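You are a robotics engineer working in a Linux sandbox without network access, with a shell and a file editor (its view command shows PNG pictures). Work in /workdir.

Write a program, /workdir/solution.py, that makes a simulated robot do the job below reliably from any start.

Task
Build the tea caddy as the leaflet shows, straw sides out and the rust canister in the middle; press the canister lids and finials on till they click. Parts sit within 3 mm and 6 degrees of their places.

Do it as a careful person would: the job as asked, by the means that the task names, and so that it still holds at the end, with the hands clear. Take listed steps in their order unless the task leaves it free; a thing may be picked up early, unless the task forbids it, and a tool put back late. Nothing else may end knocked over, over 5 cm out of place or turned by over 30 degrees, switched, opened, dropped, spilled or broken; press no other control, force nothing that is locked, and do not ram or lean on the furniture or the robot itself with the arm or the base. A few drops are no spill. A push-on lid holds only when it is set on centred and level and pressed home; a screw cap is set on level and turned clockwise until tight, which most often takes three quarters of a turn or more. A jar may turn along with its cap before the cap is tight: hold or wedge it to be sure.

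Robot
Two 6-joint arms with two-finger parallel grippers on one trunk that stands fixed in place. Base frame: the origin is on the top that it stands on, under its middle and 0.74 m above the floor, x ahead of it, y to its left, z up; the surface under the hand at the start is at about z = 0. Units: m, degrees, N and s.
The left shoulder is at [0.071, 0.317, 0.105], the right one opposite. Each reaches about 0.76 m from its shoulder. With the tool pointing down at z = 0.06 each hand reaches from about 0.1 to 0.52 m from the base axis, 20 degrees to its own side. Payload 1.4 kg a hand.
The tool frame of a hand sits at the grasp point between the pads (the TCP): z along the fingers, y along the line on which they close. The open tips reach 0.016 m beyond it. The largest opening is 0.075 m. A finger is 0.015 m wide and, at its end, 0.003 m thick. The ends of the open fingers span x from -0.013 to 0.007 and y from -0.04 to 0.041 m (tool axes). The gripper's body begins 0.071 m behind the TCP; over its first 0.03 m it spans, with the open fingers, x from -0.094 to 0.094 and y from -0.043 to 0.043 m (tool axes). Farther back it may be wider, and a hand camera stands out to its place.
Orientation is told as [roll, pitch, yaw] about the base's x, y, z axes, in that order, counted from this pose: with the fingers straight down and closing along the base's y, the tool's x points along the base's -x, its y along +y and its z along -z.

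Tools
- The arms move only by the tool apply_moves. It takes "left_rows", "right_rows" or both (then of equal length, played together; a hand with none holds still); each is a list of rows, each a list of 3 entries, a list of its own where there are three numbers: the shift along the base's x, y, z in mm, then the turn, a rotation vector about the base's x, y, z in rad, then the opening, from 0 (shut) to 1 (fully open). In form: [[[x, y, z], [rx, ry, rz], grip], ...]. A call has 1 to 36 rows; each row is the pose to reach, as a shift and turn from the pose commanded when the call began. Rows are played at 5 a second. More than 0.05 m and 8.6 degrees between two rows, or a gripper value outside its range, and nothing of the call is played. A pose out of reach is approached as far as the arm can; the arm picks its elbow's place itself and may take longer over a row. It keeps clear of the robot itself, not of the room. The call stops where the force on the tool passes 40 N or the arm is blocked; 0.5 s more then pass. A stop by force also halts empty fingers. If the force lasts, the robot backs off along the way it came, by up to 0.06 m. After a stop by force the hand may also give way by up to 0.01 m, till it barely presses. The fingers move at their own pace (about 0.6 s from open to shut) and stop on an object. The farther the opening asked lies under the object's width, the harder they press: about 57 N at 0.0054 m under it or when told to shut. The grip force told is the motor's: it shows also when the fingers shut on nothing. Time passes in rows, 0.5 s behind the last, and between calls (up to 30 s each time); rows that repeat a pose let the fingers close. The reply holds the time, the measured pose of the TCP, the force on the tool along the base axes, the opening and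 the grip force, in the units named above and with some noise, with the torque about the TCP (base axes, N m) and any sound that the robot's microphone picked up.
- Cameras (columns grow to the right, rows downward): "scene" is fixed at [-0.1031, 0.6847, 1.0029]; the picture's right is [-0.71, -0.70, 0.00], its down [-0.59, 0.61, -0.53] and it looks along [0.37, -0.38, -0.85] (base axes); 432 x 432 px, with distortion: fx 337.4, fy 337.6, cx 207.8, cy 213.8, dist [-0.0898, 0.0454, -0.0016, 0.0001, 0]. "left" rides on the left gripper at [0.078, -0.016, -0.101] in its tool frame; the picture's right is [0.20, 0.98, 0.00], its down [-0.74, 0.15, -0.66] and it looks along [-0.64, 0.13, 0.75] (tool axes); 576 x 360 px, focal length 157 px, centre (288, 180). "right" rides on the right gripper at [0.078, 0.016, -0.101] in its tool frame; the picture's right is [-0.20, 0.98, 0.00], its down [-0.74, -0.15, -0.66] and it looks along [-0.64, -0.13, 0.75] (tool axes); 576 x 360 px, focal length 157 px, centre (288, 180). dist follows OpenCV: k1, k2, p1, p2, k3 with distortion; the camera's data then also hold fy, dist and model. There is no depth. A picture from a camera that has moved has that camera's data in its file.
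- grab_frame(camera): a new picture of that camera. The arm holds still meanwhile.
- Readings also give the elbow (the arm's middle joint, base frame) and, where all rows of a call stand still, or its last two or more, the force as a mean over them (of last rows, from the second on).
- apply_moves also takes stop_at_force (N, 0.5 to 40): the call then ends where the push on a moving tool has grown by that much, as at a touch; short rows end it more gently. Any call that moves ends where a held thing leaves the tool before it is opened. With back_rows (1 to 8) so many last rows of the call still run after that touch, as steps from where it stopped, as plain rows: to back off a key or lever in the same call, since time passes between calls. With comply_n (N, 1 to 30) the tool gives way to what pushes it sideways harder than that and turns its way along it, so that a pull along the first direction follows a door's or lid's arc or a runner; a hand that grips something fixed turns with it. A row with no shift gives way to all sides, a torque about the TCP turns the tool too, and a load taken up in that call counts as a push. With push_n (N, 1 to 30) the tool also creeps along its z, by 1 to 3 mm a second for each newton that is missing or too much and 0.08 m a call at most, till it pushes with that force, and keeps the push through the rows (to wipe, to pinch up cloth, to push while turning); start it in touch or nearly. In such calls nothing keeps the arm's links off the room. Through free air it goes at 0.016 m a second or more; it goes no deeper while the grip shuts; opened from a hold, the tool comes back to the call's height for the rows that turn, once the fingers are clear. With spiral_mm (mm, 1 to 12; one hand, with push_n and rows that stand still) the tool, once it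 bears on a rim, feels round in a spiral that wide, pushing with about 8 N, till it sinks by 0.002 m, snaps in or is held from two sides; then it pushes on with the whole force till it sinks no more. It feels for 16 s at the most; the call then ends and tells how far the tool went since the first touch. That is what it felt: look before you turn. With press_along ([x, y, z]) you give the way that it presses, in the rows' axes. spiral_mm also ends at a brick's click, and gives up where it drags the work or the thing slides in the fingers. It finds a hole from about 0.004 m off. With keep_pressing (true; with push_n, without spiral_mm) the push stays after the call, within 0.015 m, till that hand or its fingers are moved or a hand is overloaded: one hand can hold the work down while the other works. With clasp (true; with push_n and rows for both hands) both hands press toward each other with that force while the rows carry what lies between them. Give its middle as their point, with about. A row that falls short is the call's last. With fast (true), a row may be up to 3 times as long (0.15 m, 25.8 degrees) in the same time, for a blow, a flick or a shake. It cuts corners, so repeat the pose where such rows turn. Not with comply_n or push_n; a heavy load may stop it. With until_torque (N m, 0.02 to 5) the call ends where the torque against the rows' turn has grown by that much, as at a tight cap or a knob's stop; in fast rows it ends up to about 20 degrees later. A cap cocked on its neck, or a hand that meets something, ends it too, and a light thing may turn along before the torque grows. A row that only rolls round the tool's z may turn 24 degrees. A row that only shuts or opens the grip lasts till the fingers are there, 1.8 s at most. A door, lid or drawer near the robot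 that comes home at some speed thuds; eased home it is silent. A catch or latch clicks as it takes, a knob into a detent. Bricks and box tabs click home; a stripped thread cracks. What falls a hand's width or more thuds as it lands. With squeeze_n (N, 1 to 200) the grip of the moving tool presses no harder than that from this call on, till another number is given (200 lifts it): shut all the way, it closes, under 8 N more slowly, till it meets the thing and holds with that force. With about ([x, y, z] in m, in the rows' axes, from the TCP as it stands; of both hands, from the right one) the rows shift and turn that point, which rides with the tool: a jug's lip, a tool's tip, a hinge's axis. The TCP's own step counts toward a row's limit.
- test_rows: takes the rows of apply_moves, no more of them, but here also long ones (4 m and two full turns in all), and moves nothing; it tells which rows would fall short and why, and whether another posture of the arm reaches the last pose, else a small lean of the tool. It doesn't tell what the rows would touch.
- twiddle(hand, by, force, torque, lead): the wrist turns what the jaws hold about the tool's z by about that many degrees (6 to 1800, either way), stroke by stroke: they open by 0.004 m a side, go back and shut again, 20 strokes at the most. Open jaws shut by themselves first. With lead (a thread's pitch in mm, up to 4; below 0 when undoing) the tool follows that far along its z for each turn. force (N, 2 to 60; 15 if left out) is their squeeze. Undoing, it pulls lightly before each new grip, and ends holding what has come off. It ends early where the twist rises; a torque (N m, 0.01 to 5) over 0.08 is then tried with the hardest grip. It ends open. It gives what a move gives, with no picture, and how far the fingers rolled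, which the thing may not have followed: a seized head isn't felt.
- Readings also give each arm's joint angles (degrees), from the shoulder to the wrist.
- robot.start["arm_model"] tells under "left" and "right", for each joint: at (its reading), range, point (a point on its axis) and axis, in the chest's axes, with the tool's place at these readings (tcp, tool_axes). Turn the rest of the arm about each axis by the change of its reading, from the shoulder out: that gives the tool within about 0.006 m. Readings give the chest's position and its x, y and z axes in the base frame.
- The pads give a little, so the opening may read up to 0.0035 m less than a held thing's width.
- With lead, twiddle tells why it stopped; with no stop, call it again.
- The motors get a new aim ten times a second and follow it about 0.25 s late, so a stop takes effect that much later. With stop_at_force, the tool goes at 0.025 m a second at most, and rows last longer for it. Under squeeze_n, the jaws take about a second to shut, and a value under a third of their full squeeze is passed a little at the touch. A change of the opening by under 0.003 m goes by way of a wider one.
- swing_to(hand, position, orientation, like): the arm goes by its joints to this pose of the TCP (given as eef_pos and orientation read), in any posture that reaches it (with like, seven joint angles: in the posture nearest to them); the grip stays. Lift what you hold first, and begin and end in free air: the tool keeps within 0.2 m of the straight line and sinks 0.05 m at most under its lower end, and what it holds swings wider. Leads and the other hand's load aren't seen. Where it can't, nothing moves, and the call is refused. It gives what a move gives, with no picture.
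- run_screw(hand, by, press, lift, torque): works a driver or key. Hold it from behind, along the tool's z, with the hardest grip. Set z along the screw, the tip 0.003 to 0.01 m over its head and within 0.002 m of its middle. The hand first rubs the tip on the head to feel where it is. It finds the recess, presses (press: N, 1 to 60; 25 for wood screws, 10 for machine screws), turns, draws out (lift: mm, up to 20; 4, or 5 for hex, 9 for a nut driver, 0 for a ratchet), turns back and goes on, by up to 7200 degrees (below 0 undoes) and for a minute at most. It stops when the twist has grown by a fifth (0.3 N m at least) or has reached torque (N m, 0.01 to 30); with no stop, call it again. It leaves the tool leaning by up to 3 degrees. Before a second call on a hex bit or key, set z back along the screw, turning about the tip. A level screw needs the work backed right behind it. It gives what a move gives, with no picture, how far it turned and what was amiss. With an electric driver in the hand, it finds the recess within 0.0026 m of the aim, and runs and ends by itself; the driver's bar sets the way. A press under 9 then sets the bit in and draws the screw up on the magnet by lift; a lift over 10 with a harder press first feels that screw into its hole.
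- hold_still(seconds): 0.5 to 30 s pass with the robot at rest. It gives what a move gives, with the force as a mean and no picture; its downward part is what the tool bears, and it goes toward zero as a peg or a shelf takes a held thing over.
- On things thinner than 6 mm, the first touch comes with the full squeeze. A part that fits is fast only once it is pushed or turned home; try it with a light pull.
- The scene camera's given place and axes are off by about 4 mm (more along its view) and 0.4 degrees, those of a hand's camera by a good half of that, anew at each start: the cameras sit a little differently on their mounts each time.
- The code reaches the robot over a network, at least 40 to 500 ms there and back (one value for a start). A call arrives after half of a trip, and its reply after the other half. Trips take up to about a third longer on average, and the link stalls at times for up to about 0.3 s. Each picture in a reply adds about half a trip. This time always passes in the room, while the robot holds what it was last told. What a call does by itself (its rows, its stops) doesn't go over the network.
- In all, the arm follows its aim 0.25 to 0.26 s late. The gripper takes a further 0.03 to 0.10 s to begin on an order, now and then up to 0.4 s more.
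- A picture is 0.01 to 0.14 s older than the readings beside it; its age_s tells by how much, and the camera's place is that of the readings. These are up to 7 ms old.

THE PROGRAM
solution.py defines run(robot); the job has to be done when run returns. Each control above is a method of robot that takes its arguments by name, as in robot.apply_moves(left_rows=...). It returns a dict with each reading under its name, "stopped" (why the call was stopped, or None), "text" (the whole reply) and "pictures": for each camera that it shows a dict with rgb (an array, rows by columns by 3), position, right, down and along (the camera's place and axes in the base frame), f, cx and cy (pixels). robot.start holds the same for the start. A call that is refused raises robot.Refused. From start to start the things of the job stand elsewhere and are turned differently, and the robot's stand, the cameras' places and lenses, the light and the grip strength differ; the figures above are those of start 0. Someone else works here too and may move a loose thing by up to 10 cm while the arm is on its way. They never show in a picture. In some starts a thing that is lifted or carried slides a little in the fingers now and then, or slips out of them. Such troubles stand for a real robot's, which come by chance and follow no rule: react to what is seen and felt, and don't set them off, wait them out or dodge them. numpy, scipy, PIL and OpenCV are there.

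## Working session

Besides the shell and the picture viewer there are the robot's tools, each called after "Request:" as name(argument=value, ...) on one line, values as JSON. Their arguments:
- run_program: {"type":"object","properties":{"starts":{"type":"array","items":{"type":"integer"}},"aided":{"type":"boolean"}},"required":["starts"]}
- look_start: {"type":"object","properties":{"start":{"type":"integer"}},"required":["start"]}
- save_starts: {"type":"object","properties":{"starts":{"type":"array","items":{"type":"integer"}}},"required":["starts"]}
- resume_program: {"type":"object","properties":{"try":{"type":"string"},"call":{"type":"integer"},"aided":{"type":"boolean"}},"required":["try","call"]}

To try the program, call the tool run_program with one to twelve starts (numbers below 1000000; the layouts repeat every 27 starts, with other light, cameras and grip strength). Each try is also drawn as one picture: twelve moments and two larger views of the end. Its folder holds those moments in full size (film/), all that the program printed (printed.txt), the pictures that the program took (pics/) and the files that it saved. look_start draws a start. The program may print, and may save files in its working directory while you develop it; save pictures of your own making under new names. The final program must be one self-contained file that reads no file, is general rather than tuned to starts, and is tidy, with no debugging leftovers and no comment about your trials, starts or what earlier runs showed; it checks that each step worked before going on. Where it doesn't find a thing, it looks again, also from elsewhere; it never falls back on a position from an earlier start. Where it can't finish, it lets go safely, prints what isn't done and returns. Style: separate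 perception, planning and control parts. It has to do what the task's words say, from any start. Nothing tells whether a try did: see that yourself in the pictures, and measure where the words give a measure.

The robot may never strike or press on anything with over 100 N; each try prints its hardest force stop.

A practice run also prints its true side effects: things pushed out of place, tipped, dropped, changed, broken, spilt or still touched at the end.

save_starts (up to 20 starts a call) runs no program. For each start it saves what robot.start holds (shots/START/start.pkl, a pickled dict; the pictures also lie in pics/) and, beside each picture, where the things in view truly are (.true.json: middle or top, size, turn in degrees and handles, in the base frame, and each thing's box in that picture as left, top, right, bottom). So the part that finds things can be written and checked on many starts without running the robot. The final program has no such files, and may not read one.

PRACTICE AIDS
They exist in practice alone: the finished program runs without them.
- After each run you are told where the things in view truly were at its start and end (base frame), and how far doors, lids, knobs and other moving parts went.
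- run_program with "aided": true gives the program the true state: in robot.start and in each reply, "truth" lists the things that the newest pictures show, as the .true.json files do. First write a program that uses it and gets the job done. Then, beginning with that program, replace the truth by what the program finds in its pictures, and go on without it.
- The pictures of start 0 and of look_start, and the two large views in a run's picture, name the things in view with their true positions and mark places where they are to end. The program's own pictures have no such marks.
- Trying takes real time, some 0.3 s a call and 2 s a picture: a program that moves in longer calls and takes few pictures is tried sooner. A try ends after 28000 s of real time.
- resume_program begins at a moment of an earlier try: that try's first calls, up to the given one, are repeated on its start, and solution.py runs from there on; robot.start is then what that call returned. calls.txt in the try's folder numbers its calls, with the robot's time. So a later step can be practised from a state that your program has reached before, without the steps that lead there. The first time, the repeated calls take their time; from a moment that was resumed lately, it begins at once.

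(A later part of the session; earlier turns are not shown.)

```bash
cd /workdir; cat src/a_base.py src/b_shapes.py src/b_thekinds.py src/c_kin.py
```

```text
"""Builds the tea caddy with two soft arms, guided by the cameras on their hands.

The file has six parts: geometry, shapes of the things, kinematics, perception,
planning, control, and at the end the job itself. Lengths are metres and angles
radians, except in the tables of shapes, which are in millimetres.
"""
import contextlib
import functools
import itertools
import re

import cv2
import numpy as np
from scipy.spatial.transform import Rotation

MM = 0.001
DEG = np.pi / 180


# =============================================================================
# Geometry
# =============================================================================

def skew(v):
    return np.array([[0, -v[2], v[1]], [v[2], 0, -v[0]], [-v[1], v[0], 0]])


def turn(vector):
    """The rotation matrix of a rotation vector."""
    angle = np.linalg.norm(vector)
    k = skew(np.divide(vector, max(angle, 1e-12)))
    return np.eye(3) + np.sin(angle) * k + (1 - np.cos(angle)) * k @ k


def turn_of(matrix):
    return Rotation.from_matrix(matrix).as_rotvec()


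def frame(rotation=np.eye(3), place=(0, 0, 0)):
    pose = np.eye(4)
    pose[:3, :3], pose[:3, 3] = rotation, place
    return pose


def upright(x=0.0, y=0.0, z=0.0, yaw=0.0):
    return frame(turn([0, 0, yaw]), (x, y, z))


def inverse(pose):
    return frame(pose[:3, :3].T, -pose[:3, :3].T @ pose[:3, 3])


def apply(pose, points):
    return np.asarray(points) @ pose[:3, :3].T + pose[:3, 3]


def nudged(pose, step):
    """The pose shifted by step[:3] and turned by step[3:] about its own origin."""
    return frame(turn(step[3:]) @ pose[:3, :3], pose[:3, 3] + step[:3])


def gap(start, goal):
    """The step that nudges one pose onto another."""
    return np.r_[goal[:3, 3] - start[:3, 3], turn_of(goal[:3, :3] @ start[:3, :3].T)]


def raised(poses, height):
    poses = poses.copy()
    poses[..., 2, 3] += height
    return poses


def pivot(point):
    """Maps a step about this point to the same motion told about the origin."""
    matrix = np.eye(6)
    matrix[:3, 3:] = skew(point)
    return matrix


def in_axes(pose):
    """Maps a step in the pose's own axes to the same motion told about the origin."""
    return pivot(pose[:3, 3]) @ np.kron(np.eye(2), pose[:3, :3])


def yaw_of(pose):
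    return np.arctan2(pose[1, 0], pose[0, 0])


def wrap(angle, period=2 * np.pi):
    return (angle + period / 2) % period - period / 2


def unit(vectors):
    return vectors / np.maximum(np.linalg.norm(vectors, axis=-1, keepdims=True), 1e-12)


def size(vector):
    return float(np.linalg.norm(vector))


FINGERS_DOWN = np.diag([-1.0, 1.0, -1.0])


class Solid:
    """A convex solid, the meet of the half-spaces normals . x <= offsets."""
    bore = 0.0

    def hit(self, eye, rays):
        """Which rays hit the solid, how far off, and the surface's normal there."""
        slope = rays @ self.normals.T
        crossing = (self.offsets - self.normals @ eye) / np.where(abs(slope) < 1e-9, 1e-9, slope)
        entries = np.where(slope <= -1e-9, crossing, -9.0)
        near, normal = entries.max(1), self.normals[entries.argmax(1)]
        far = np.where(slope > -1e-9, crossing, 9.0).min(1)
        if self.bore:
            start, flat = (eye - self.centre)[:2], rays[:, :2]
            a, b = (flat * flat).sum(1) + 1e-12, flat @ start
            root = np.sqrt(np.maximum(b * b - a * (start @ start - self.bore ** 2), 0))
            wall = (root - b) / a
            hollow = ((-root - b) / a < near) & (near < wall)
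            near = np.where(hollow, wall, near)
            inward = np.c_[-(start + flat * wall[:, None]) / self.bore, np.zeros(len(rays))]
            normal = np.where(hollow[:, None], inward, normal)
        return (near < far) & (near > 0), near, normal


def corner_distance(beyond):
    """The distance from a solid, given the distances beyond its square-set faces; below 0 inside."""
    return np.linalg.norm(np.maximum(beyond, 0), axis=-1) + np.minimum(beyond.max(-1), 0)


def along(a, b, step):
    """Evenly spread points on a straight edge, and its direction at each."""
    count = max(1, round(size(b - a) / step))
    return a + np.outer((np.arange(count) + 0.5) / count, b - a), np.tile(unit(b - a), (count, 1))


class Block(Solid):
    """A box, or a wedge between two level rectangles (x0, x1, y0, y1), in mm."""
    EDGES = [(i, (i + 1) % 4, 4, i) for i in range(4)] + [(i + 4, (i + 1) % 4 + 4, 5, i) for i in range(4)] \
        + [(i, i + 4, (i - 1) % 4, i) for i in range(4)]

    def __init__(self, stuff, z0, z1, low, high=None, traced=True):
        self.stuff, self.traced = stuff, traced
        c = np.array([(r[i], r[j], z) for r, z in ((low, z0), (high or low, z1))
                      for i, j in ((0, 2), (1, 2), (1, 3), (0, 3))]) * MM
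        sides = [unit(np.cross(c[(i + 1) % 4] - c[i], c[i + 4] - c[i])) for i in range(4)]
        self.corners, self.normals = c, np.array(sides + [(0, 0, -1), (0, 0, 1)])
        self.offsets = (self.normals * c[[0, 1, 2, 3, 0, 4]]).sum(1)
        self.centre = c.mean(0)
        self.radius = np.linalg.norm(c - self.centre, axis=1).max()

    def distance(self, points):
        return corner_distance(points @ self.normals.T - self.offsets)

    def edges(self, eye, step):
        facing = self.normals @ eye > self.offsets
        return [along(self.corners[a], self.corners[b], step)
                for a, b, f, g in self.EDGES if facing[f] or facing[g]]


class Round(Solid):
    """An upright cylinder, tube or cut cone, in mm."""

    def __init__(self, stuff, z0, z1, r0, r1=None, at=(0, 0), bore=0.0, traced=True):
        self.stuff, self.traced, self.bore = stuff, traced, bore * MM
        self.z, self.r = np.array([z0, z1]) * MM, np.array([r0, r1 or r0]) * MM
        self.foot = np.r_[at, 0] * MM
        self.taper = (self.r[0] - self.r[1]) / (self.z[1] - self.z[0])
        angles = np.arange(24) * np.pi / 12
        sides = unit(np.c_[np.cos(angles), np.sin(angles), np.full(24, self.taper)])
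        reach = (self.r[0] + self.taper * self.z[0]) / np.hypot(1, self.taper)
        self.normals = np.vstack([sides, (0, 0, -1), (0, 0, 1)])
        self.offsets = np.r_[reach + sides @ self.foot, -self.z[0], self.z[1]]
        self.centre = self.foot + (0, 0, self.z.mean())
        self.radius = 1.02 * np.hypot(self.r.max(), (self.z[1] - self.z[0]) / 2)

    def distance(self, points):
        z = points[..., 2]
        wall = np.linalg.norm(points[..., :2] - self.foot[:2], axis=-1) - self.r[0] + self.taper * (z - self.z[0])
        return corner_distance(np.stack([wall / np.hypot(1, self.taper), self.z[0] - z, z - self.z[1]], -1))

    def edges(self, eye, step):
        found = []
        for z, r in list(zip(self.z, self.r)) + [(z, self.bore) for z in self.z if self.bore]:
            count = max(6, int(2 * np.pi * r / step))
            a = (np.arange(count) + 0.5) * 2 * np.pi / count
            found.append((self.foot + np.c_[r * np.cos(a), r * np.sin(a), np.full(count, z)],
                          np.c_[-np.sin(a), np.cos(a), np.zeros(count)]))
        eye = eye - self.foot
        graze = (self.r[0] - self.taper * (eye[2] - self.z[0])) / max(size(eye[:2]), 1e-9)
        for side in (-1, 1) if abs(graze) < 1 else ():
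            a = np.arctan2(eye[1], eye[0]) + side * np.arccos(graze)
            ends = self.foot + np.c_[self.r * np.cos(a), self.r * np.sin(a), self.z]
            found.append(along(ends[0], ends[1], step))
        return found


class Shifted:
    """A solid at another pose."""

    def __init__(self, solid, pose):
        self.solid, self.pose, self.back = solid, pose, inverse(pose)
        self.stuff, self.traced, self.centre, self.radius = solid.stuff, solid.traced, apply(pose, solid.centre), solid.radius

    def hit(self, eye, rays):
        hits, near, normal = self.solid.hit(apply(self.back, eye), rays @ self.pose[:3, :3])
        return hits, near, normal @ self.back[:3, :3]

    def distance(self, points):
        return self.solid.distance(apply(self.back, points))

    def edges(self, eye, step):
        return [(apply(self.pose, points), tangents @ self.back[:3, :3])
                for points, tangents in self.solid.edges(apply(self.back, eye), step)]


class Shape:
    """Solids that move as one: those that are seen, and plainer ones to keep clear of."""

    def __init__(self, solids, hull=None):
        self.solids, self.hull = solids, hull or solids
        centres = np.array([s.centre for s in solids])
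        self.centre = (centres.min(0) + centres.max(0)) / 2
        self.radius = max(size(s.centre - self.centre) + s.radius for s in solids + self.hull)

    def balls(self):
        """Small balls (x, y, z, radius) that fill the shape."""
        cell = max(2 * MM, self.radius / 35)
        axes = (np.arange(middle - self.radius, middle + self.radius, cell) for middle in self.centre)
        grid = np.stack(np.meshgrid(*axes), -1).reshape(-1, 3)
        inside = grid[np.min([solid.distance(grid) for solid in self.hull], 0) < 0]
        cells = np.unique((inside - inside.min(0)) // (3.97 * max(cell, 2.5 * MM)), axis=0, return_inverse=True)[1].ravel()
        centres = np.transpose([np.bincount(cells, axis) for axis in inside.T]) / np.bincount(cells)[:, None]
        depths = -np.min([solid.distance(centres) for solid in self.hull], 0)
        return np.c_[centres, np.clip(depths + 1.5 * MM, 3 * MM, 7 * MM)]


def as_one(placed):
    """The shape that (pose, shape) pairs make together."""
    return Shape([Shifted(solid, pose) for pose, shape in placed for solid in shape.solids],
                 [Shifted(solid, pose) for pose, shape in placed for solid in shape.hull])


def cast(eye, rays, placed):
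    """Traces rays through (pose, shape) pairs: depth, stuff, normal and index of what each hits."""
    count = len(rays)
    depth, stuff = np.full(count, 9.0), np.zeros(count, int)
    normal, owner = np.zeros((count, 3)), np.full(count, -1)
    for index, (pose, shape) in enumerate(placed):
        chosen = grazing(apply(pose, shape.centre) - eye, shape.radius, rays)
        start, local = (eye - pose[:3, 3]) @ pose[:3, :3], rays[chosen] @ pose[:3, :3]
        for solid in shape.solids if len(chosen) else ():
            close = grazing(solid.centre - start, solid.radius, local)
            if len(close):
                hits, near, facing = solid.hit(start, local[close])
                hits &= near < depth[chosen[close]]
                close = chosen[close[hits]]
                depth[close], stuff[close], owner[close] = near[hits], solid.stuff, index
                normal[close] = facing[hits] @ pose[:3, :3].T
    return depth, stuff, normal, owner


def grazing(centre, radius, rays):
    """The indices of the rays from the origin that pass through a ball."""
    beyond = centre @ centre - radius ** 2
    return np.flatnonzero(rays @ centre > (np.sqrt(beyond) if beyond > 0 else -9))


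# =============================================================================
# Shapes of the things, in mm, each standing on z = 0
# =============================================================================

TABLE, DARK, WOOD, HOLE, BRASS, TEAL, RUST, GOLD, PALE, BOARD, PAPER, BACK = range(12)
TINTS = np.array([(0, 0, 0), (0, 0, -.25), (.48, -.08, -.08), (.58, -.2, -.36), (.63, .24, -.13), (-.43, .34, -.1),
                  (.65, -.19, -.15), (.57, .26, -.07), (.31, 0, .04), (.56, .1, -.12), (.08, .02, .14), (.43, .04, -.07)])
CORNERS = [(1, 1), (-1, 1), (-1, -1), (1, -1)]


def square(x, y=None, at=(0, 0)):
    """A rectangle by its half widths."""
    return at[0] - x, at[0] + x, at[1] - (y or x), at[1] + (y or x)


RODS = [(80 * i, 50 * j) for i, j in CORNERS]
RINGS = [(-47, 0), (0, 0), (47, 0)]

PLINTH = Shape([Block(WOOD, 0, 16, square(99.4, 69.6))]
               + [Block(BRASS, 16, 74, square(3.6, at=rod)) for rod in RODS]
               + [Round(BRASS, 74, 92.5, 2.9, at=rod) for rod in RODS]
               + [Round(BRASS, 16, 20.6, 23.4, at=ring, bore=21) for ring in RINGS],
               [Block(WOOD, 0, 16, square(100, 70)), Block(BRASS, 16, 20.6, square(70.5, 23.5))]
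               + [Round(BRASS, 16, 96, 5, 4, at=rod) for rod in RODS])


def canister(stuff):
    return Shape([Round(BRASS, 0, 3, 20.15), Round(stuff, 3, 35.2, 20.15, bore=18),
                  Round(BRASS, 35.2, 42.3, 19.3, 18.3, bore=17.5), Round(BRASS, 3, 35.3, 19.3, bore=17.5, traced=False)], [Round(stuff, 0, 42.5, 20.4)])


def panel(half):
    """A panel with its straw side towards -y."""
    return Shape([Block(PALE, 0, 58.5, square(half - 0.6, 2.27)),
                  Block(TEAL, 0, 58.5, square(half - 0.6, 0.03, (0, -2.27)), traced=False),
                  Block(BACK, 0, 58.5, square(half - 0.6, 0.03, (0, 2.27)), traced=False)],
                 [Block(PALE, 0, 59, square(half, 2.5))])


CAP = Shape([Round(BRASS, 0, 9.3, 20.85), Round(BRASS, 9.3, 12, 20.85, 8, traced=False)], [Round(BRASS, 0, 12, 21.3)])
POST = Shape([Block(WOOD, 0, 59, square(4.2, at=(7.45 * i, 7.45 * j))) for i, j in CORNERS]
             + [Block(WOOD, 0, 59, square(8.25, 3.25)), Block(WOOD, 0, 59, square(3.25, 8.25)),
                Block(HOLE, 59, 59.05, square(4.27))], [Block(WOOD, 0, 59.5, square(12))])
COLLAR_BARS = [(-93.75, 93.75, 38.25, 63.85), (-93.75, 93.75, -63.85, -38.25),
               (68.2, 93.75, -38.25, 38.25), (-93.75, -68.2, -38.25, 38.25)]
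COLLAR = Shape([Block(WOOD, 0, 9.2, bar) for bar in COLLAR_BARS]
               + [Block(HOLE, 9.2, 9.25, square(3.9, at=rod)) for rod in RODS],
               [Block(WOOD, 0, 10, bar) for bar in COLLAR_BARS])
FINIAL = Shape([Round(BRASS, 0, 11.8, 7.05), Round(BRASS, 11.8, 16.5, 5, traced=False), Round(BRASS, 16.5, 21.8, 6.5, 1.9)],
               [Round(BRASS, 0, 23, 7.3)])
SUNBURST = Shape([Block(WOOD, 0, 7, square(67, 37.5)), Block(WOOD, 7, 11.4, square(70.2, 43.7)),
                  Block(TEAL, 11.4, 11.45, square(70.2, 43.7), traced=False),
                  Round(BRASS, 11.4, 18.8, 6, 9.5, traced=False), Round(BRASS, 18.8, 28.8, 9.55)],
                 [Block(TEAL, 0, 11.5, square(70.5, 44)), Round(BRASS, 11.5, 31, 9.8)])
RACK = Shape([Block(BOARD, 0, 16.2, square(34.9, 76))])
LEAFLET = Shape([Block(PAPER, 0, 270, (0, 2, -210, 210), (125.5, 127.5, -210, 210))],
                [Block(PAPER, 0, 280, (-6, 190, -218, 218), (120, 140, -218, 218))])

OPEN = 0.075


# A finger's cross-sections in the tool's axes: z, back x, front x, thickness.
FINGER = [(-62, -85, 9, 24), (-50, -50, 9, 20.2), (-4.5, -20.4, 6.8, 4.6), (12, -7.8, 6.2, 3.5), (16, -2.6, 5.3, 2.2)]


def gripper(width, sections=FINGER):
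    """A gripper opened to this width (mm), as its own camera sees it."""
    fingers = [Block(DARK, a[0], b[0], *((s[1], s[2], *sorted((way * width / 2, way * (width / 2 + s[3])))) for s in (a, b)),
                     traced=a[0] > -55) for a, b in zip(sections, sections[1:]) for way in (1, -1)]
    return Shape(fingers + [Block(DARK, -92, -62, (-90, 0, -45, 45), traced=False),
                            Block(DARK, -80, -62, (-90, 6, -width / 2 - 26, width / 2 + 26), traced=False),
                            Round(DARK, -200, -90, 32, at=(-44, 0), traced=False)])


MAST = Shape([Round(DARK, 0, 75, 58), Round(DARK, 75, 800, 40, at=(-12, 0))])
FOOT = Shape([Round(DARK, 0, 150, 44), Block(DARK, 0, 12, (-50, 40, -102, 102))])
FOOT_GUARD = Shape([Round(DARK, 0, 145, 52), Block(DARK, 0, 70, (-45, 70, -95, 95), (-35, 35, -112, 112))])
OTHER_HAND = Shape([Block(DARK, -140, 25, (-115, 120, -82, 82)), Round(DARK, -290, -140, 75, at=(-44, 0))])
LINK = Shape([Round(DARK, -55, 55, 65)])
WALL = Shape([Block(DARK, 0, 900, (0, 100, -1000, 1000))])
CLUTTER = Shape([Block(DARK, 0, 100, (-200, 900, -600, 1000))])


# =============================================================================
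# Kinds of things: how they lie, and how they may be held
# =============================================================================

class Rest:
    """A way of lying on the table, with the heights (mm), turns (degrees) and stuffs by which to look for it."""

    def __init__(self, levels, yaws=(0,), pose=np.eye(4), stuffs=None):
        self.levels, self.yaws, self.pose, self.stuffs = np.array(levels) * MM, np.array(yaws) * DEG, pose, stuffs


def lying(height, length, period):
    """The rest of a long thing on its side, its axis at this height (mm)."""
    return Rest([height, 1.5 * height], range(0, period, 12), frame(turn([0, np.pi / 2, 0]), (-length / 2 * MM, 0, height * MM)))


def off_the_table(tools):
    """Poses of the tool, raised so far that the fingers keep just clear of z = 0."""
    outline = np.array([(x * MM, 0, z * MM, 1) for z, *ends, _ in FINGER for x in ends])
    return raised(tools, np.maximum(0, 1.3 * MM - (tools[..., 2, :] @ outline.T).min(-1)))


def grips(width, point, depth, yaws=(0,), leans=range(-60, 61, 5), cost=0.0):
    """Ways to hold a thing where it is so wide, with this point between the pads, `depth` beyond the TCP (mm).

    Each is the tool's pose in the thing's axes, the width and a cost. The fingers stay above the thing's foot,
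    except where they come square from the side, as to a thing that lies.
    """
    found = []
    for yaw, lean in itertools.product(yaws, leans):
        axes = turn([0, 0, yaw * DEG]) @ turn([0, lean * DEG, 0]) @ FINGERS_DOWN
        meant = frame(axes, (np.array(point) - axes[:, 2] * depth) * MM)
        pose = meant if lean in SQUARE_ON else off_the_table(meant)
        found += [(pose, width * MM, cost)] if pose[2, 3] < meant[2, 3] + 5 * MM else []
    return found


SQUARE_ON = [*range(-90, -60, 5), *range(65, 95, 5)]


def spins(count):
    """The turns that leave a thing with so many equal sides as it was."""
    return [upright(yaw=2 * np.pi * i / count) for i in range(count)]


class Kind:
    """turns leave it as it was; clarity is how well its edges show at best; feet are the points that must find their places."""

    def __init__(self, name, shape, rests=(), turns=(np.eye(4),), holds=(), clarity=1.0, feet=((0, 0),)):
        self.name, self.shape, self.rests, self.clarity = name, shape, rests, clarity
        self.turns, self.round, self.feet = np.array(turns), len(turns) > 8, np.c_[np.array(feet), np.zeros(len(feet))] * MM
        self.grips, self.widths, self.costs = (np.array([hold[i] for hold in holds]) for i in range(3))


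def canister_kind(name, stuff):
    return Kind(name + " canister", canister(stuff), [Rest([10, 25]), lying(20.2, 42, 360)], spins(24),
                grips(40.6, (0, 0, 27), 5) + grips(40.6, (0, 0, 24), 4, cost=0.4)
                + grips(40.6, (0, 0, 30), 11, leans=range(-60, -30, 5), cost=1.5)
                + grips(40.6, (0, 0, 21), 8, leans=SQUARE_ON, cost=1))


def panel_kind(name, half):
    """A panel that has fallen flat is taken by its long edges, stood on its end in the rack, and set upright from there."""
    flat = [frame(turn([way * np.pi / 2, 0, 0]), (0, way * 29.5 * MM, 2.5 * MM)) for way in (1, -1)]
    rests = [Rest([58], range(0, 360, 5), stuffs={PAPER}),
             Rest([5], range(0, 180, 6), flat[0], {BACK, PALE}), Rest([5], range(0, 180, 6), flat[1], {TEAL})]
    edgewise = [(inverse(pose) @ tool, width, cost) for pose in flat
                for tool, width, cost in grips(59, (half - 20, 0, 4), 12, (0, 180), range(-60, 61, 5))]
    return Kind(name + " panel", panel(half), rests, [np.eye(4), frame(turn([0, np.pi, 0]), (0, 0, 59 * MM))],
                grips(5, (0, 0, 50), 7, (0, 180)) + grips(5, (0, 0, 38), 2, (0, 180), cost=0.5) + edgewise,
                feet=[(-half, 0), (half, 0)])


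END_OVER_END = frame(turn([np.pi, 0, 0]), (0, 0, 59.5 * MM))

PLINTHS = Kind("plinth", PLINTH, [Rest([15], range(0, 180, 10))], spins(2))
LEAFLETS = Kind("leaflet", LEAFLET, [Rest([4], range(-88, 89, 4))], clarity=0.8)
RACKS = Kind("rack", RACK, [Rest([15], range(0, 180, 8))], spins(2))
CANISTERS = [canister_kind("teal", TEAL), canister_kind("rust", RUST), canister_kind("golden", GOLD)]
CAPS = Kind("canister lid", CAP, [Rest([7])], spins(24), grips(42, (0, 0, 5), 12))
POSTS = Kind("post", POST, [Rest([10, 30, 50], range(0, 90, 15)), lying(12, 59.5, 180)],
             spins(4) + [END_OVER_END @ spin for spin in spins(4)],
             grips(24, (0, 0, 42), 3) + grips(24, (0, 0, 27), 0, cost=0.5) + grips(24, (0, 0, 52), 11, cost=1.5)
             + grips(24, (0, 0, 30), 10, leans=SQUARE_ON, cost=1) + grips(24, (0, 0, 47), 12, leans=SQUARE_ON, cost=2)
             + grips(33, (0, 0, 47), 6, [45], range(-60, 0, 5), cost=4))
PANELS = {41: panel_kind("short", 41), 71: panel_kind("long", 71)}
SLOTS = [(PANELS[half], upright(0, y * MM, 5 * MM)) for half, y in ((41, -60), (41, -20), (71, 20), (71, 60))]
FULL_RACKS = Kind("rack of panels", as_one([(np.eye(4), RACK)] + [(pose, kind.shape) for kind, pose in SLOTS]),
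                  [Rest([63], range(0, 360, 5), stuffs={PAPER})], clarity=0.7)
COLLARS = Kind("collar", COLLAR, [Rest([9], range(0, 180, 6))], spins(2), grips(26, (0, 51, 5), 12, (0, 180)), feet=RODS)
FINIALS = Kind("finial", FINIAL, [Rest([8, 16]), lying(7.1, 22, 360)], spins(24),
               grips(14.4, (0, 0, 7), 10) + grips(14.4, (0, 0, 6), 12, leans=SQUARE_ON, cost=1))
SUNBURSTS = Kind("sunburst lid", SUNBURST, [Rest([11], range(0, 180, 8), stuffs={TEAL, BRASS})], spins(2),
                 grips(19.4, (0, 0, 24), 7, range(0, 180, 15), range(-60, 61, 10)), clarity=0.7)


# =============================================================================
# Kinematics
# =============================================================================

JOINTS = [0, 1, 3, 4, 5, 6]


class Chain:
    """One arm's joints, from the robot's own model. All methods take stacks of poses or joint angles."""

    def __init__(self, start, side):
        model, chest = start["arm_model"][side], np.array(start["chest position"])
        self.rest = np.radians(model["at"])[JOINTS]
        self.low, self.high = np.radians(model["range"])[JOINTS].T
        self.points = np.array(model["point"])[JOINTS] + chest
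        self.axes = unit(np.array(model["axis"])[JOINTS])
        self.tool = frame(Rotation.from_matrix(np.transpose(model["tool_axes"])).as_matrix(), model["tcp"] + chest)
        p, a = self.points, self.axes
        self.foot = p[0, :2]
        self.wrist = apply(inverse(self.tool), p[5] + a[5] * ((p[4] - p[5]) @ a[5]))
        self.links = [size(p[2] - p[1]), size(p[3] - p[2]), size(apply(self.tool, self.wrist) - p[3])]
        self.shoulder = size(p[1, :2] - self.foot), p[1, 2]
        self.zero = self._bends(self.tool[None])[0][0]
        probes = self.forward(self.rest + 0.02 * np.eye(6))[0]
        self.sense = np.sign(np.diag(wrap(self._bends(probes)[0] - self.zero)))

    def forward(self, angles):
        """The tool's poses, and the points and axes of the joints."""
        angles = np.atleast_2d(angles)
        pose = np.tile(np.eye(4), (len(angles), 1, 1))
        points, axes = [], []
        for point, axis, angle in zip(self.points, self.axes, (angles - self.rest).T):
            points.append(pose[:, :3, :3] @ point + pose[:, :3, 3])
            axes.append(pose[:, :3, :3] @ axis)
            k = np.zeros((4, 4))
            k[:3, :3], k[:3, 3] = skew(axis), np.cross(point, axis)
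            pose = pose @ (np.eye(4) + np.sin(angle)[:, None, None] * k + (1 - np.cos(angle))[:, None, None] * (k @ k))
        return pose @ self.tool, np.stack(points, 1), np.stack(axes, 1)

    def _bends(self, poses):
        """The joints' geometric angles, and how far the arm is from fully stretched."""
        x, z = poses[:, :3, 0], poses[:, :3, 2]
        wrist = poses[:, :3, :3] @ self.wrist + poses[:, :3, 3]
        offset = wrist[:, :2] - self.foot
        swing = np.arctan2(offset[:, 1], offset[:, 0])
        out = np.c_[np.cos(swing), np.sin(swing), np.zeros(len(poses))]
        across = np.cross((0, 0, 1), out)
        pitch = np.arctan2((z * out).sum(1), -z[:, 2])
        sway = np.arcsin(np.clip((z * across).sum(1), -1, 1))
        hinge = unit(np.cross(across, z))
        roll = np.arctan2((np.cross(hinge, x) * z).sum(1), (hinge * x).sum(1))
        upper, fore, last = self.links
        r = np.linalg.norm(offset, axis=1) - last * np.sin(pitch) - self.shoulder[0]
        h = wrist[:, 2] + last * np.cos(pitch) - self.shoulder[1]
        cosine = (r * r + h * h - upper ** 2 - fore ** 2) / (2 * upper * fore)
        elbow = np.arccos(np.clip(cosine, -1, 1))
        lift = np.arctan2(h, r) + np.arctan2(fore * np.sin(elbow), upper + fore * np.cos(elbow))
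        stretch = np.where(cosine < 1, np.maximum(elbow - 0.3, (elbow - 0.3) / 5), -cosine)
        return np.c_[swing, lift, elbow, pitch - lift + elbow, sway, roll], stretch

    def solve(self, poses):
        """The joint angles for these poses, and their least distance from a joint's end."""
        bends, stretch = self._bends(np.reshape(poses, (-1, 4, 4)))
        middle = (self.low + self.high) / 2
        angles = middle + wrap(self.rest + self.sense * (bends - self.zero) - middle)
        return angles, np.minimum(self.slack(angles), stretch)

    def slack(self, angles):
        return np.minimum(angles - self.low, self.high - angles).min(-1)
```

```bash
cd /workdir; cat src/d_see.py src/e_scene.py
```

```text
# =============================================================================
# Perception: pictures, and how well a shape's edges lie on them
# =============================================================================

def sample(image, pixels):
    flat = pixels.reshape(len(pixels), -1, 2).astype(np.float32)
    values = cv2.remap(image, flat[..., 0], flat[..., 1], cv2.INTER_LINEAR, borderMode=cv2.BORDER_REPLICATE)
    return values.reshape(pixels.shape[:-1] + image.shape[2:])


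def tint_of(rgb):
    """Red against blue and green against both, whatever the brightness; and the brightness, weighed less."""
    red, green, blue = np.moveaxis(rgb, -1, 0)
    warm, leafy, total = red - blue, 2 * green - red - blue, red + green + blue + 12
    scale = np.hypot(warm, leafy) + 0.25 * total
    return np.stack([warm / scale, leafy / scale, 0.2 * np.log(total)], -1)


class Picture:
    """A hand camera's picture, balanced so that the table is grey, with that hand's reading."""

    def __init__(self, shot, hand):
        self.hand, self.reading, self.agreement = hand, hand.reading, 0
        self.focal, self.middle = shot["f"], np.array([shot["cx"], shot["cy"]]) - 0.5
        rgb = shot["rgb"].astype(np.float32)
        pixels = rgb[::4, ::4].reshape(-1, 3)
        shares = pixels / (pixels.sum(1, keepdims=True) + 1e-6)
        shares, grey = shares[(pixels.sum(1) > 150) & (pixels.max(1) < 235)], hand.grey
        for width in (0.09, 0.05, 0.025, 0.015):
            close = shares[np.linalg.norm(shares - grey, axis=1) < width]
            grey = np.median(close, axis=0) if len(close) > 300 else grey
        self.grey, self.image = grey, rgb / (3 * grey).astype(np.float32)
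        self.tint = tint_of(self.image)
        self.extent = np.array(rgb.shape[1::-1])

    def project(self, points):
        return points[..., :2] / np.maximum(points[..., 2:], 1e-3) * self.focal + self.middle

    def rays(self, pixels):
        return unit(np.concatenate([(pixels - self.middle) / self.focal, np.ones(pixels.shape[:-1] + (1,))], -1))

    def shows(self, points, border=3):
        pixels = self.project(points)
        return (points[..., 2] > 0.02) & (pixels > border).all(-1) & (pixels < self.extent - 1 - border).all(-1)

    def owners(self, placed, stride):
        """For every so manyth pixel, which of the (pose, shape) pairs the camera should see there; -1 for none."""
        grid = np.stack(np.meshgrid(*(np.arange(0, n, stride) for n in self.extent)), -1)
        rays = self.rays(grid).reshape(-1, 3) @ self.camera[:3, :3].T
        return cast(self.camera[:3, 3], rays, placed)[3].reshape(grid.shape[:2])

    def repeats(self, earlier, region):
        """Whether the pattern inside a region lies just where it lay in an earlier picture."""
        rows, columns = np.nonzero(cv2.erode(region.astype(np.uint8), np.ones((5, 5)), borderValue=0))
        old, new = (np.dstack(np.gradient(cv2.GaussianBlur(p.tint, (0, 0), 1.2), axis=(0, 1))) for p in (earlier, self))
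        still, *shifted = (unit(old[rows, columns].ravel()) @ unit(new[rows + i, columns + j].ravel())
                           for i, j in itertools.product((0, -2, 2), repeat=2))
        return still > max(0.5, max(shifted) + 0.06)

    def likeness(self, stuffs):
        """How much each pixel looks like one of these stuffs, from 0 to 1."""
        depth = np.linalg.norm(self.tint[..., :2], axis=-1)
        if PAPER in stuffs:
            light = self.image.mean(-1)
            table = np.median(light[(depth < 0.1) & (light > 70)])
            return np.clip((light - table) / (min(1.6 * table, 245) - table) * 3 - 1.5, 0, 1)
        nearest = (self.tint[..., :2] @ unit(TINTS[list(stuffs), :2]).T.astype(np.float32)).max(-1) / (depth + 1e-6)
        return np.clip((depth - 0.12) / 0.1, 0, 1) * np.clip((nearest - 0.88) / 0.08, 0, 1)


class Outline:
    """Points on the edges of one thing that a camera should see, with the stuff on either side."""
    NOISE = 0.4

    def __init__(self, picture, camera, placed, index, spacing=2.5):
        pose, shape = placed[index]
        view = inverse(camera) @ pose
        eye = inverse(view)[:3, 3]
        edges = [(*edge, np.full(len(edge[0]), number)) for number, solid in enumerate(shape.solids) if solid.traced
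                 for edge in solid.edges(eye, spacing * max(size(solid.centre - eye), 0.1) / picture.focal)]
        points, tangents, solids = (np.concatenate(column) for column in zip(*edges))
        spots = apply(view, points)
        pixels = picture.project(spots)
        runs = picture.project(apply(view, points + 1e-4 * tangents)) - pixels
        keep = picture.shows(spots) & (np.linalg.norm(runs, axis=1) * spots[:, 2] > 2.5e-5 * picture.focal)
        points, solids, spots, pixels, runs = (a[keep] for a in (points, solids, spots, pixels, runs))
        normals = unit(runs[:, ::-1] * (-1, 1))
        rays = picture.rays(np.concatenate([pixels + k * normals for k in (0, -0.8, 0.8)])) @ camera[:3, :3].T
        depth, stuff, facing, owner = (a.reshape(3, len(points), *a.shape[1:]) for a in cast(camera[:3, 3], rays, placed))
        reach, own = np.linalg.norm(spots, axis=1), owner[1:] == index
        keep = (depth[0] > reach - 1.2 * MM) & own.any(0) & (own | (depth[1:] > reach - 2 * MM)).all(0)
        keep &= (stuff[1] != stuff[2]) | ((facing[1] * facing[2]).sum(1) < 0.7) | (abs(depth[1] - depth[2]) > 6 * MM)
        self.picture, self.points, self.normals, self.solids = picture, points[keep], normals[keep], solids[keep]
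        self.stuffs, self.outward = stuff[1:, keep], (own[0] * 1.0 - own[1])[keep]
        self.change = TINTS[self.stuffs[1]] - TINTS[self.stuffs[0]]
        self.bold = np.linalg.norm(self.change, axis=1) > 0.15

    def __len__(self):
        return len(self.points)

    def slopes(self, view):
        """How far each point moves across its edge, in pixels, for a step in the thing's own axes."""
        spots = apply(view, self.points)
        pull = np.c_[self.normals, -(self.normals * spots[:, :2]).sum(1) / spots[:, 2]]
        pull = pull * (self.picture.focal / spots[:, 2:]) @ view[:3, :3]
        return np.c_[pull, np.cross(self.points, pull)]

    def match(self, view, reach):
        """Looks across each edge for a step of the right colours: how far off it lies, and how clear it is."""
        picture, normals = self.picture, self.normals[:, None]
        span = np.ceil(np.max(reach)) + 2.5
        offsets = np.arange(-span, span + 0.1, 0.5)
        line = picture.project(apply(view, self.points))[:, None] + offsets[:, None] * normals
        colours = sum(sample(picture.image, line + k * normals[..., ::-1] * (1, -1)) for k in (-1, 0, 1)) / 3
        steps = colours[:, 2:] - colours[:, :-2]
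        strength = np.sqrt(steps.mean(-1) ** 2 + 3 * steps.var(-1))
        before, here, after, offsets = strength[:, 2:-4], strength[:, 3:-3], strength[:, 4:-2], offsets[4:-4]
        tints = tint_of(colours)
        change, wanted = tints[:, 8:] - tints[:, :-8], self.change[:, None]
        fits = np.where(self.bold[:, None],
                        np.clip(2 * (change * wanted).sum(-1) / ((wanted ** 2).sum(-1) + 1e-6), 0, 1),
                        0.7 * np.clip(1.3 - 3 * np.linalg.norm(change[..., :2], axis=-1), 0, 1))
        far = offsets / np.reshape(reach, (-1, 1))
        score = (here >= before) * (here > after) * here / (here + 8) * fits * np.exp(-far ** 2 / 2) * (abs(far) < 1.2)
        best = np.arange(len(score)), score.argmax(1)
        a, b, c = before[best], here[best], after[best]
        clear = score[best] * (score[best] > 0.12)
        return (offsets[best[1]] + 0.25 * (a - c) / np.minimum(a - 2 * b + c, -1e-6)) * (clear > 0), clear

    def contrast(self, views, width):
        """For many views at once: how well the colours on both sides of the edges agree, from 0 to about 1."""
        chosen = np.flatnonzero(self.bold)
        chosen = chosen[::1 + len(chosen) // 120]
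        spots = self.points[chosen] @ views[:, :3, :3].transpose(0, 2, 1) + views[:, None, :3, 3]
        pixels, side, wanted = self.picture.project(spots), width * self.normals[chosen], self.change[chosen]
        change = sample(self.picture.tint, pixels + side) - sample(self.picture.tint, pixels - side)
        square = (wanted ** 2).sum(1)
        astray = abs(change[..., 0] * wanted[:, 1] - change[..., 1] * wanted[:, 0]) / square
        return (np.clip((change * wanted).sum(-1) / square, -0.5, 0.8) - np.clip(astray - 0.2, 0, 0.4)).mean(1) / 0.8

    def blur(self, view, doubt):
        """How far off, in pixels, the edges may be for this covariance of the thing's pose."""
        slopes = self.slopes(view)
        return float(np.sqrt(np.percentile((slopes @ doubt * slopes).sum(1), 80)))

    def fit(self, view, doubt, step, reaches, glare):
        """Draws the outline onto the picture, where the thing may look larger or smaller by `glare` pixels all round.

        Gives the step, the information gained and the share of edges met.
        """
        for reach in reaches:
            now = view @ stepped(step)
            offsets, clear = self.match(now, reach)
            slopes = np.c_[self.slopes(now), self.outward]
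            misses, offsets = offsets, offsets + slopes[:, :6] @ step
            for tolerance in (reach, 0.5 * reach, 0.3 * reach):
                weights = clear / (1 + (misses / tolerance) ** 2) / (self.NOISE ** 2 * (1 + len(self) / 40))
                normal, pull = slopes.T @ (slopes * weights[:, None]), slopes.T @ (weights * offsets)
                swell = normal[6] / (normal[6, 6] + glare ** -2)
                information = (normal - np.outer(swell, normal[6]))[:6, :6]
                step = doubt @ np.linalg.solve(information @ doubt + np.eye(6), (pull - swell * pull[6])[:6])
                grown = pull[6] / (normal[6, 6] + glare ** -2) - swell[:6] @ step
                misses = offsets - slopes @ np.r_[step, grown]
        return step, information, float(((clear > 0.15) & (abs(misses) < 0.9))[self.bold].mean())


def covariance(pose, spread, axes=None):
    """The covariance, in a pose's own axes, of these deviations along other axes (else the base's, at the pose)."""
    slopes = np.linalg.solve(in_axes(pose), in_axes(upright(*pose[:3, 3]) if axes is None else axes))
    return slopes @ np.diag(spread ** 2) @ slopes.T


def stepped(steps):
    """The poses that steps in a thing's own axes lead to."""
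    steps = np.asarray(steps)
    poses = np.zeros(steps.shape[:-1] + (4, 4))
    poses[..., :3, :3] = Rotation.from_rotvec(steps[..., 3:]).as_matrix()
    poses[..., :3, 3], poses[..., 3, 3] = steps[..., :3], 1
    return poses


def grope(sights, doubt, blur, count=500):
    """Searches, by narrowing random draws, for the step that lays (outline, view) pairs best on their pictures."""
    draws = np.random.default_rng(0)
    root, best, spread = np.linalg.cholesky(doubt), np.zeros(6), 1.3 * np.eye(6)
    for width in np.geomspace(np.clip(blur / 2, 2, 7), 1.5, 4):
        tries = best + np.vstack([np.zeros(6), draws.normal(size=(count, 6)) @ spread.T])
        poses = stepped(tries @ root.T)
        scores = np.average([outline.contrast(view @ poses, width) for outline, view in sights], axis=0,
                            weights=[np.sqrt(outline.bold.sum()) for outline, _ in sights])
        order = np.argsort(0.002 * (tries ** 2).sum(1) - scores)
        best, around = tries[order[0]], tries[order[1:20]] - tries[order[0]]
        spread, count = np.linalg.cholesky(around.T @ around / 25 + 1e-6 * np.eye(6)), 250
    return root @ best, float(scores[order[0]])


# =============================================================================
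# Perception: where everything is, as one Kalman filter over the things and the arms' errors
# =============================================================================

def spreads(level, height, tilt, yaw):
    """Standard deviations of a pose, given in mm and degrees."""
    return np.array([level * MM, level * MM, height * MM, tilt * DEG, tilt * DEG, yaw * DEG])


def in_grip(forward, across, downward, pivoting, twisting):
    """Standard deviations of a held thing's pose in its hand's `hanging` axes; it pivots about the line between the pads."""
    return np.array([forward * MM, across * MM, downward * MM, twisting * DEG, pivoting * DEG, twisting * DEG])


ON_TABLE = spreads(3, 0.05, 0.03, 2)
IN_RACK = spreads(0.7, 0.2, 0.5, 0.5)


class Thing:
    """A shape with a place: on the table, on another thing or in a hand."""

    def __init__(self, kind=None, local=np.eye(4), parent=None):
        self.kind, self.shape, self.local, self.parent = kind, kind and kind.shape, local, parent
        self.slot, self.seen, self.showing, self.quality, self.surprise, self.width = None, None, 0, 0.0, 0.0, 0.0

    @property
    def pose(self):
        return self.parent.pose @ self.local if self.parent else self.local

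    @property
    def held(self):
        return isinstance(self.parent, Hand)

    @property
    def edge_on(self):
        """Whether a held thing is so thin that its hand's camera sees too little of it to tell how it has slid."""
        return self.width < 0.006

    @property
    def root(self):
        """The thing at the bottom of the pile that this one is part of."""
        return self.parent.root if isinstance(self.parent, Thing) else self

    def sway(self, count):
        """How the filter's errors move this thing, told about the origin."""
        slopes = self.parent.sway(count) if self.parent else np.zeros((6, count))
        if self.slot:
            slopes[:, self.slot] += in_axes(self.pose)
        return slopes

    def correct(self, step):
        self.local = self.local @ stepped(step)


class Hand:
    """Where a hand truly is: its reading, put right for the joints' offsets, sag and play and for the base's lean."""
    OFFSET, SAG, PLAY, BASE, STRAY = (slice(6 * i, 6 * i + 6) for i in range(5))
    MASSES = 1.3, 1.0, 0.45, 0.4, 0.7
    STRAY_SPREAD = spreads(0.6, 0.6, 0.13, 0.15)

    def __init__(self, start, side):
        self.side, self.chain, self.slot, self.grey = side, Chain(start, side), None, np.full(3, 1 / 3)
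        self.values, self.refused = np.zeros(30), []
        self.values[self.SAG] = np.array([0, 0.04, 0.06, 0.27, 0.55, 0.3]) * DEG
        self.values[self.PLAY] = np.array([-0.1, 0, 0, 0, -0.02, -0.04]) * DEG
        self.spread = np.r_[np.array([1, 1.2, 1.2, 2.5, 2.5, 2.5]) * DEG, np.array([0.01, 0.03, 0.06, 0.15, 0.3, 0.4]) * DEG,
                            np.full(6, 0.05 * DEG), spreads(4, 3, 0.8, 0.3), self.STRAY_SPREAD]
        self.reading, self.gripper = (self.chain.rest, np.zeros(6), OPEN), Thing(parent=self)
        self.take(self.read(start))
        shot = start["pictures"][side]
        lens = frame(Rotation.from_matrix(np.transpose([shot["right"], shot["down"], shot["along"]])).as_matrix(),
                     shot["position"])
        self.camera = Thing(None, inverse(self.told) @ lens, self)
        self.nominal = self.values.copy(), self.camera.local

    def forget(self):
        """Goes back to the robot's own model."""
        self.values, self.camera.local = self.nominal[0].copy(), self.nominal[1]
        self.correct(0)

    def read(self, reply):
        """The joint angles, the side of its play that each joint lies on, and the opening."""
        turned = Rotation.from_euler("xyz", reply[self.side + "_orientation"], degrees=True).as_matrix()
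        angles = self.chain.solve(frame(turned @ FINGERS_DOWN, reply[self.side + "_eef_pos"]))[0][0]
        sides = np.clip(self.reading[1] + (angles - self.reading[0]) / (0.2 * DEG), -1, 1)
        return angles, sides, reply[self.side + "_gripper_width"]

    def take(self, reading):
        self.reading = reading
        self.angles, self.sides, self.width = reading
        self.gripper.shape = gripper(self.width / MM)
        self.told, self.load = self.chain.forward(self.angles)[0][0], self.loads(self.angles)[0]
        self.correct(0)

    def loads(self, angles):
        """The torque of gravity on each joint."""
        tools, points, axes = self.chain.forward(angles)
        centres = np.concatenate([(points[:, 1:5] + points[:, 2:6]) / 2, (tools @ (0.008, 0, -0.09, 1))[:, None, :3]], 1)
        moments = np.cross(centres[:, None] - points[:, :, None], np.outer(self.MASSES, (0, 0, -9.8)))
        return (np.einsum("njmk,njk->njm", moments, axes) * np.triu(np.ones((6, 5)), -1)).sum(2)

    def bias(self, load):
        return self.values[self.OFFSET] + self.values[self.SAG] * load + self.values[self.PLAY] * self.sides

    def angles_for(self, poses):
        """The readings at which the hand truly has these poses, and how far they keep from the joints' ends."""
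        poses = np.reshape(poses, (-1, 4, 4)).copy()
        poses[:, :3, :3] = turn(-self.values[self.STRAY][3:]) @ poses[:, :3, :3]
        poses[:, :3, 3] -= self.values[self.STRAY][:3]
        angles, margin = self.chain.solve(inverse(self.base) @ poses)
        angles = angles - self.bias(self.loads(angles))
        return angles, np.minimum(margin, self.chain.slack(angles))

    def poses_at(self, angles):
        """The true poses of the tool and places of the joints at these readings."""
        angles = np.atleast_2d(angles)
        tools, points, _ = self.chain.forward(angles + self.bias(self.loads(angles)))
        tools = self.base @ tools
        tools[:, :3, 3] += self.values[self.STRAY][:3]
        return tools, apply(self.base, points)

    def correct(self, step):
        self.values = self.values + step
        self.base = nudged(upright(*self.chain.foot), self.values[self.BASE]) @ upright(*-self.chain.foot)
        tool, points, axes = (a[0] for a in self.chain.forward(self.angles + self.bias(self.load)))
        self.pose = nudged(self.base @ tool, self.values[self.STRAY])
        points, axes = apply(self.base, points), axes @ self.base[:3, :3].T
        screws = np.vstack([np.cross(points, axes).T, axes.T])
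        self.slopes = np.hstack([screws, screws * self.load, screws * self.sides,
                                 pivot(np.r_[self.chain.foot, 0]), pivot(self.pose[:3, 3])])

    @property
    def hanging(self):
        """Axes between the pads, with y along their line and z as near to downward as may be."""
        across = self.pose[:3, 1]
        forward = unit(np.cross(across, (0, 0, -1)))
        return frame(np.transpose([forward, across, np.cross(forward, across)]), apply(self.pose, (0, 0, 0.006)))

    def sway(self, count):
        slopes = np.zeros((6, count))
        slopes[:, self.slot] = self.slopes
        return slopes


def agreement(things):
    """How much of these things the last picture showed where it was expected, less how much it did not."""
    return sum(thing.showing * (1 if thing.seen else -1) for thing in things if thing.seen is not None)


class Scene:
    def __init__(self, start):
        self.doubt, self.members, self.things, self.walls, self.stands = np.zeros((0, 0)), [], [], [], []
        self.hands = {side: Hand(start, side) for side in ("left", "right")}
        self.distrust_hands()

    def distrust_hands(self):
        for hand in self.hands.values():
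            self.restart(hand, np.diag(hand.spread ** 2))
            self.restart(hand.camera, np.diag(spreads(2, 2, 0.3, 0.3) ** 2))

    def restart(self, member, doubt):
        """Forgets what is known of a member's error, and gives it this covariance."""
        if member.slot is None:
            member.slot = slice(len(self.doubt), len(self.doubt) + len(doubt))
            self.doubt = np.pad(self.doubt, (0, len(doubt)))
            self.members.append(member)
        self.doubt[member.slot], self.doubt[:, member.slot] = 0, 0
        self.doubt[member.slot, member.slot] = doubt

    def put(self, thing, pose, spread, parent=None, axes=None):
        """Takes the thing to be at this pose, with these deviations along the given axes, and to ride on parent."""
        thing.parent, thing.local = parent, inverse(parent.pose) @ pose if parent else pose
        self.restart(thing, covariance(pose, spread, axes))
        if thing not in self.things:
            self.things.append(thing)
        return thing

    def loosen(self, thing, spread, axes=None):
        """Allows for the thing having shifted by about this much."""
        self.doubt[thing.slot, thing.slot] += covariance(thing.pose, spread, axes)

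    def follow(self, hand, reading):
        """Takes a hand's new reading. The error that its model leaves fades as the joints turn."""
        moved = size(reading[0] - hand.angles)
        kept = np.exp(-(moved + min(20 * moved, 0.03)) / 0.5)
        stray = np.arange(len(self.doubt))[hand.slot][hand.STRAY]
        self.doubt[stray] *= kept
        self.doubt[:, stray] *= kept
        self.doubt[stray, stray] += (1 - kept ** 2) * hand.STRAY_SPREAD ** 2
        hand.values[hand.STRAY] *= kept
        hand.take(reading)

    def riding_on(self, root):
        return [thing for thing in self.things if thing.root is root]

    def missed(self, root):
        """Whether most of what the last picture should have shown of a pile was not there."""
        return agreement(self.riding_on(root)) < 0

    def gone(self, picture, root):
        """Whether a pile was missed, and bare table or nothing like it shows in its place."""
        pile, bodies = self.riding_on(root), self.bodies(picture)
        covered = np.isin(picture.owners([(b.pose, b.shape) for b in bodies], 3), [bodies.index(thing) for thing in pile])
        bare = np.linalg.norm(picture.tint[::3, ::3, :2], axis=-1)[covered] < 0.1
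        trace("bare %.3f best %.2f" % (bare.mean(), max(thing.quality for thing in pile if thing.seen is not None)))
        return bare.sum() > 0.04 * len(bare) or all(thing.quality < 0.2 for thing in pile if thing.seen is not None)

    def bodies(self, picture):
        return self.things + [picture.hand.gripper]

    def outline(self, picture, thing):
        bodies = self.bodies(picture)
        return Outline(picture, picture.hand.camera.pose, [(b.pose, b.shape) for b in bodies], bodies.index(thing))

    def observe(self, picture, things=None):
        """Fits things to a picture, the largest first, and notes in each thing's `seen` whether it was there."""
        self.follow(picture.hand, picture.reading)
        lens = inverse(picture.hand.camera.pose)
        spots = {thing: apply(lens @ thing.pose, thing.shape.centre) for thing in things or self.things
                 if thing.kind is not LEAFLETS}
        for thing in sorted(spots, key=lambda t: -t.shape.radius / size(spots[t])):
            large = thing.shape.radius / size(spots[thing]) * picture.focal
            thing.seen = self.fit(picture, thing) if large > 4 and picture.shows(spots[thing], -large) else None
        picture.agreement = agreement(spots)
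        self.locate(picture)

    def review(self, pictures, things=None):
        """Fits things to earlier pictures."""
        readings = {hand: hand.reading for hand in self.hands.values()}
        for picture in pictures:
            if things is None:
                self.observe(picture, [picture.hand.gripper])
            self.observe(picture, things)
        for picture in pictures:
            self.locate(picture)
        for hand, reading in readings.items():
            self.follow(hand, reading)

    def locate(self, picture):
        """Notes in a picture where its camera and its own gripper were."""
        self.follow(picture.hand, picture.reading)
        picture.camera = picture.hand.camera.pose
        picture.own = [(body.pose, body.shape) for body in self.bodies(picture) if body.parent is picture.hand]

    def retry(self, picture, thing, loose, spread, axes=None):
        """Fits a thing that was missed once more, supposing that `loose` has shifted. Only a plainly better fit counts."""
        doubt, quality = self.doubt.copy(), thing.quality
        self.loosen(loose, spread, axes)
        if self.fit(picture, thing, max(0.5 * thing.kind.clarity, quality + 0.12)):
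            thing.seen = True
        else:
            self.doubt, thing.quality = doubt, quality
        return thing.seen

    def fit(self, picture, thing, least=0.38):
        """Whether the thing is about where it is thought to be; None if too little of it is in view."""
        camera, count = picture.hand.camera, len(self.doubt)
        outline, view = self.outline(picture, thing), inverse(camera.pose) @ thing.pose
        thing.showing = outline.bold.sum()
        if thing.showing < 8:
            return None
        slopes = np.linalg.solve(in_axes(thing.pose), thing.sway(count) - camera.sway(count))
        linked = self.doubt @ slopes.T
        doubt = slopes @ linked + 1e-12 * np.eye(6)
        step, blur = np.zeros(6), outline.blur(view, doubt)
        if blur > 2.5:
            step = grope([(outline, view)], doubt, blur)[0]
            bodies, shift = self.bodies(picture), thing.pose @ stepped(step) @ inverse(thing.pose)
            placed = [(shift @ body.pose if body is thing or not (body.held or thing.held) else body.pose, body.shape)
                      for body in bodies]
            outline = Outline(picture, camera.pose, placed, bodies.index(thing))
            if outline.bold.sum() < 8:
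                return None
        reaches = np.minimum((4, 3, 2, 1.5), max(1.5, 1 + 2.5 * blur))
        step, information, share = outline.fit(view, doubt, step, reaches, 1.0 if thing.held else 0.2)
        pull, contrast = np.linalg.solve(doubt, step), outline.contrast((view @ stepped(step))[None], 2)[0]
        thing.quality, thing.surprise = (share + contrast) / 2, step @ pull
        thing.last = dict(share=share, contrast=contrast, chi=step @ pull, blur=blur, n=int(outline.bold.sum()))
        if share < 0.45 or thing.quality < least or thing.surprise > 40 or (blur > 2.5 and contrast < 0.3):
            return False
        self.doubt -= linked @ np.linalg.solve(information @ doubt + np.eye(6), information @ linked.T)
        self.doubt = (self.doubt + self.doubt.T) / 2
        errors = linked @ pull
        for member in self.members:
            member.correct(errors[member.slot])
        return True
```

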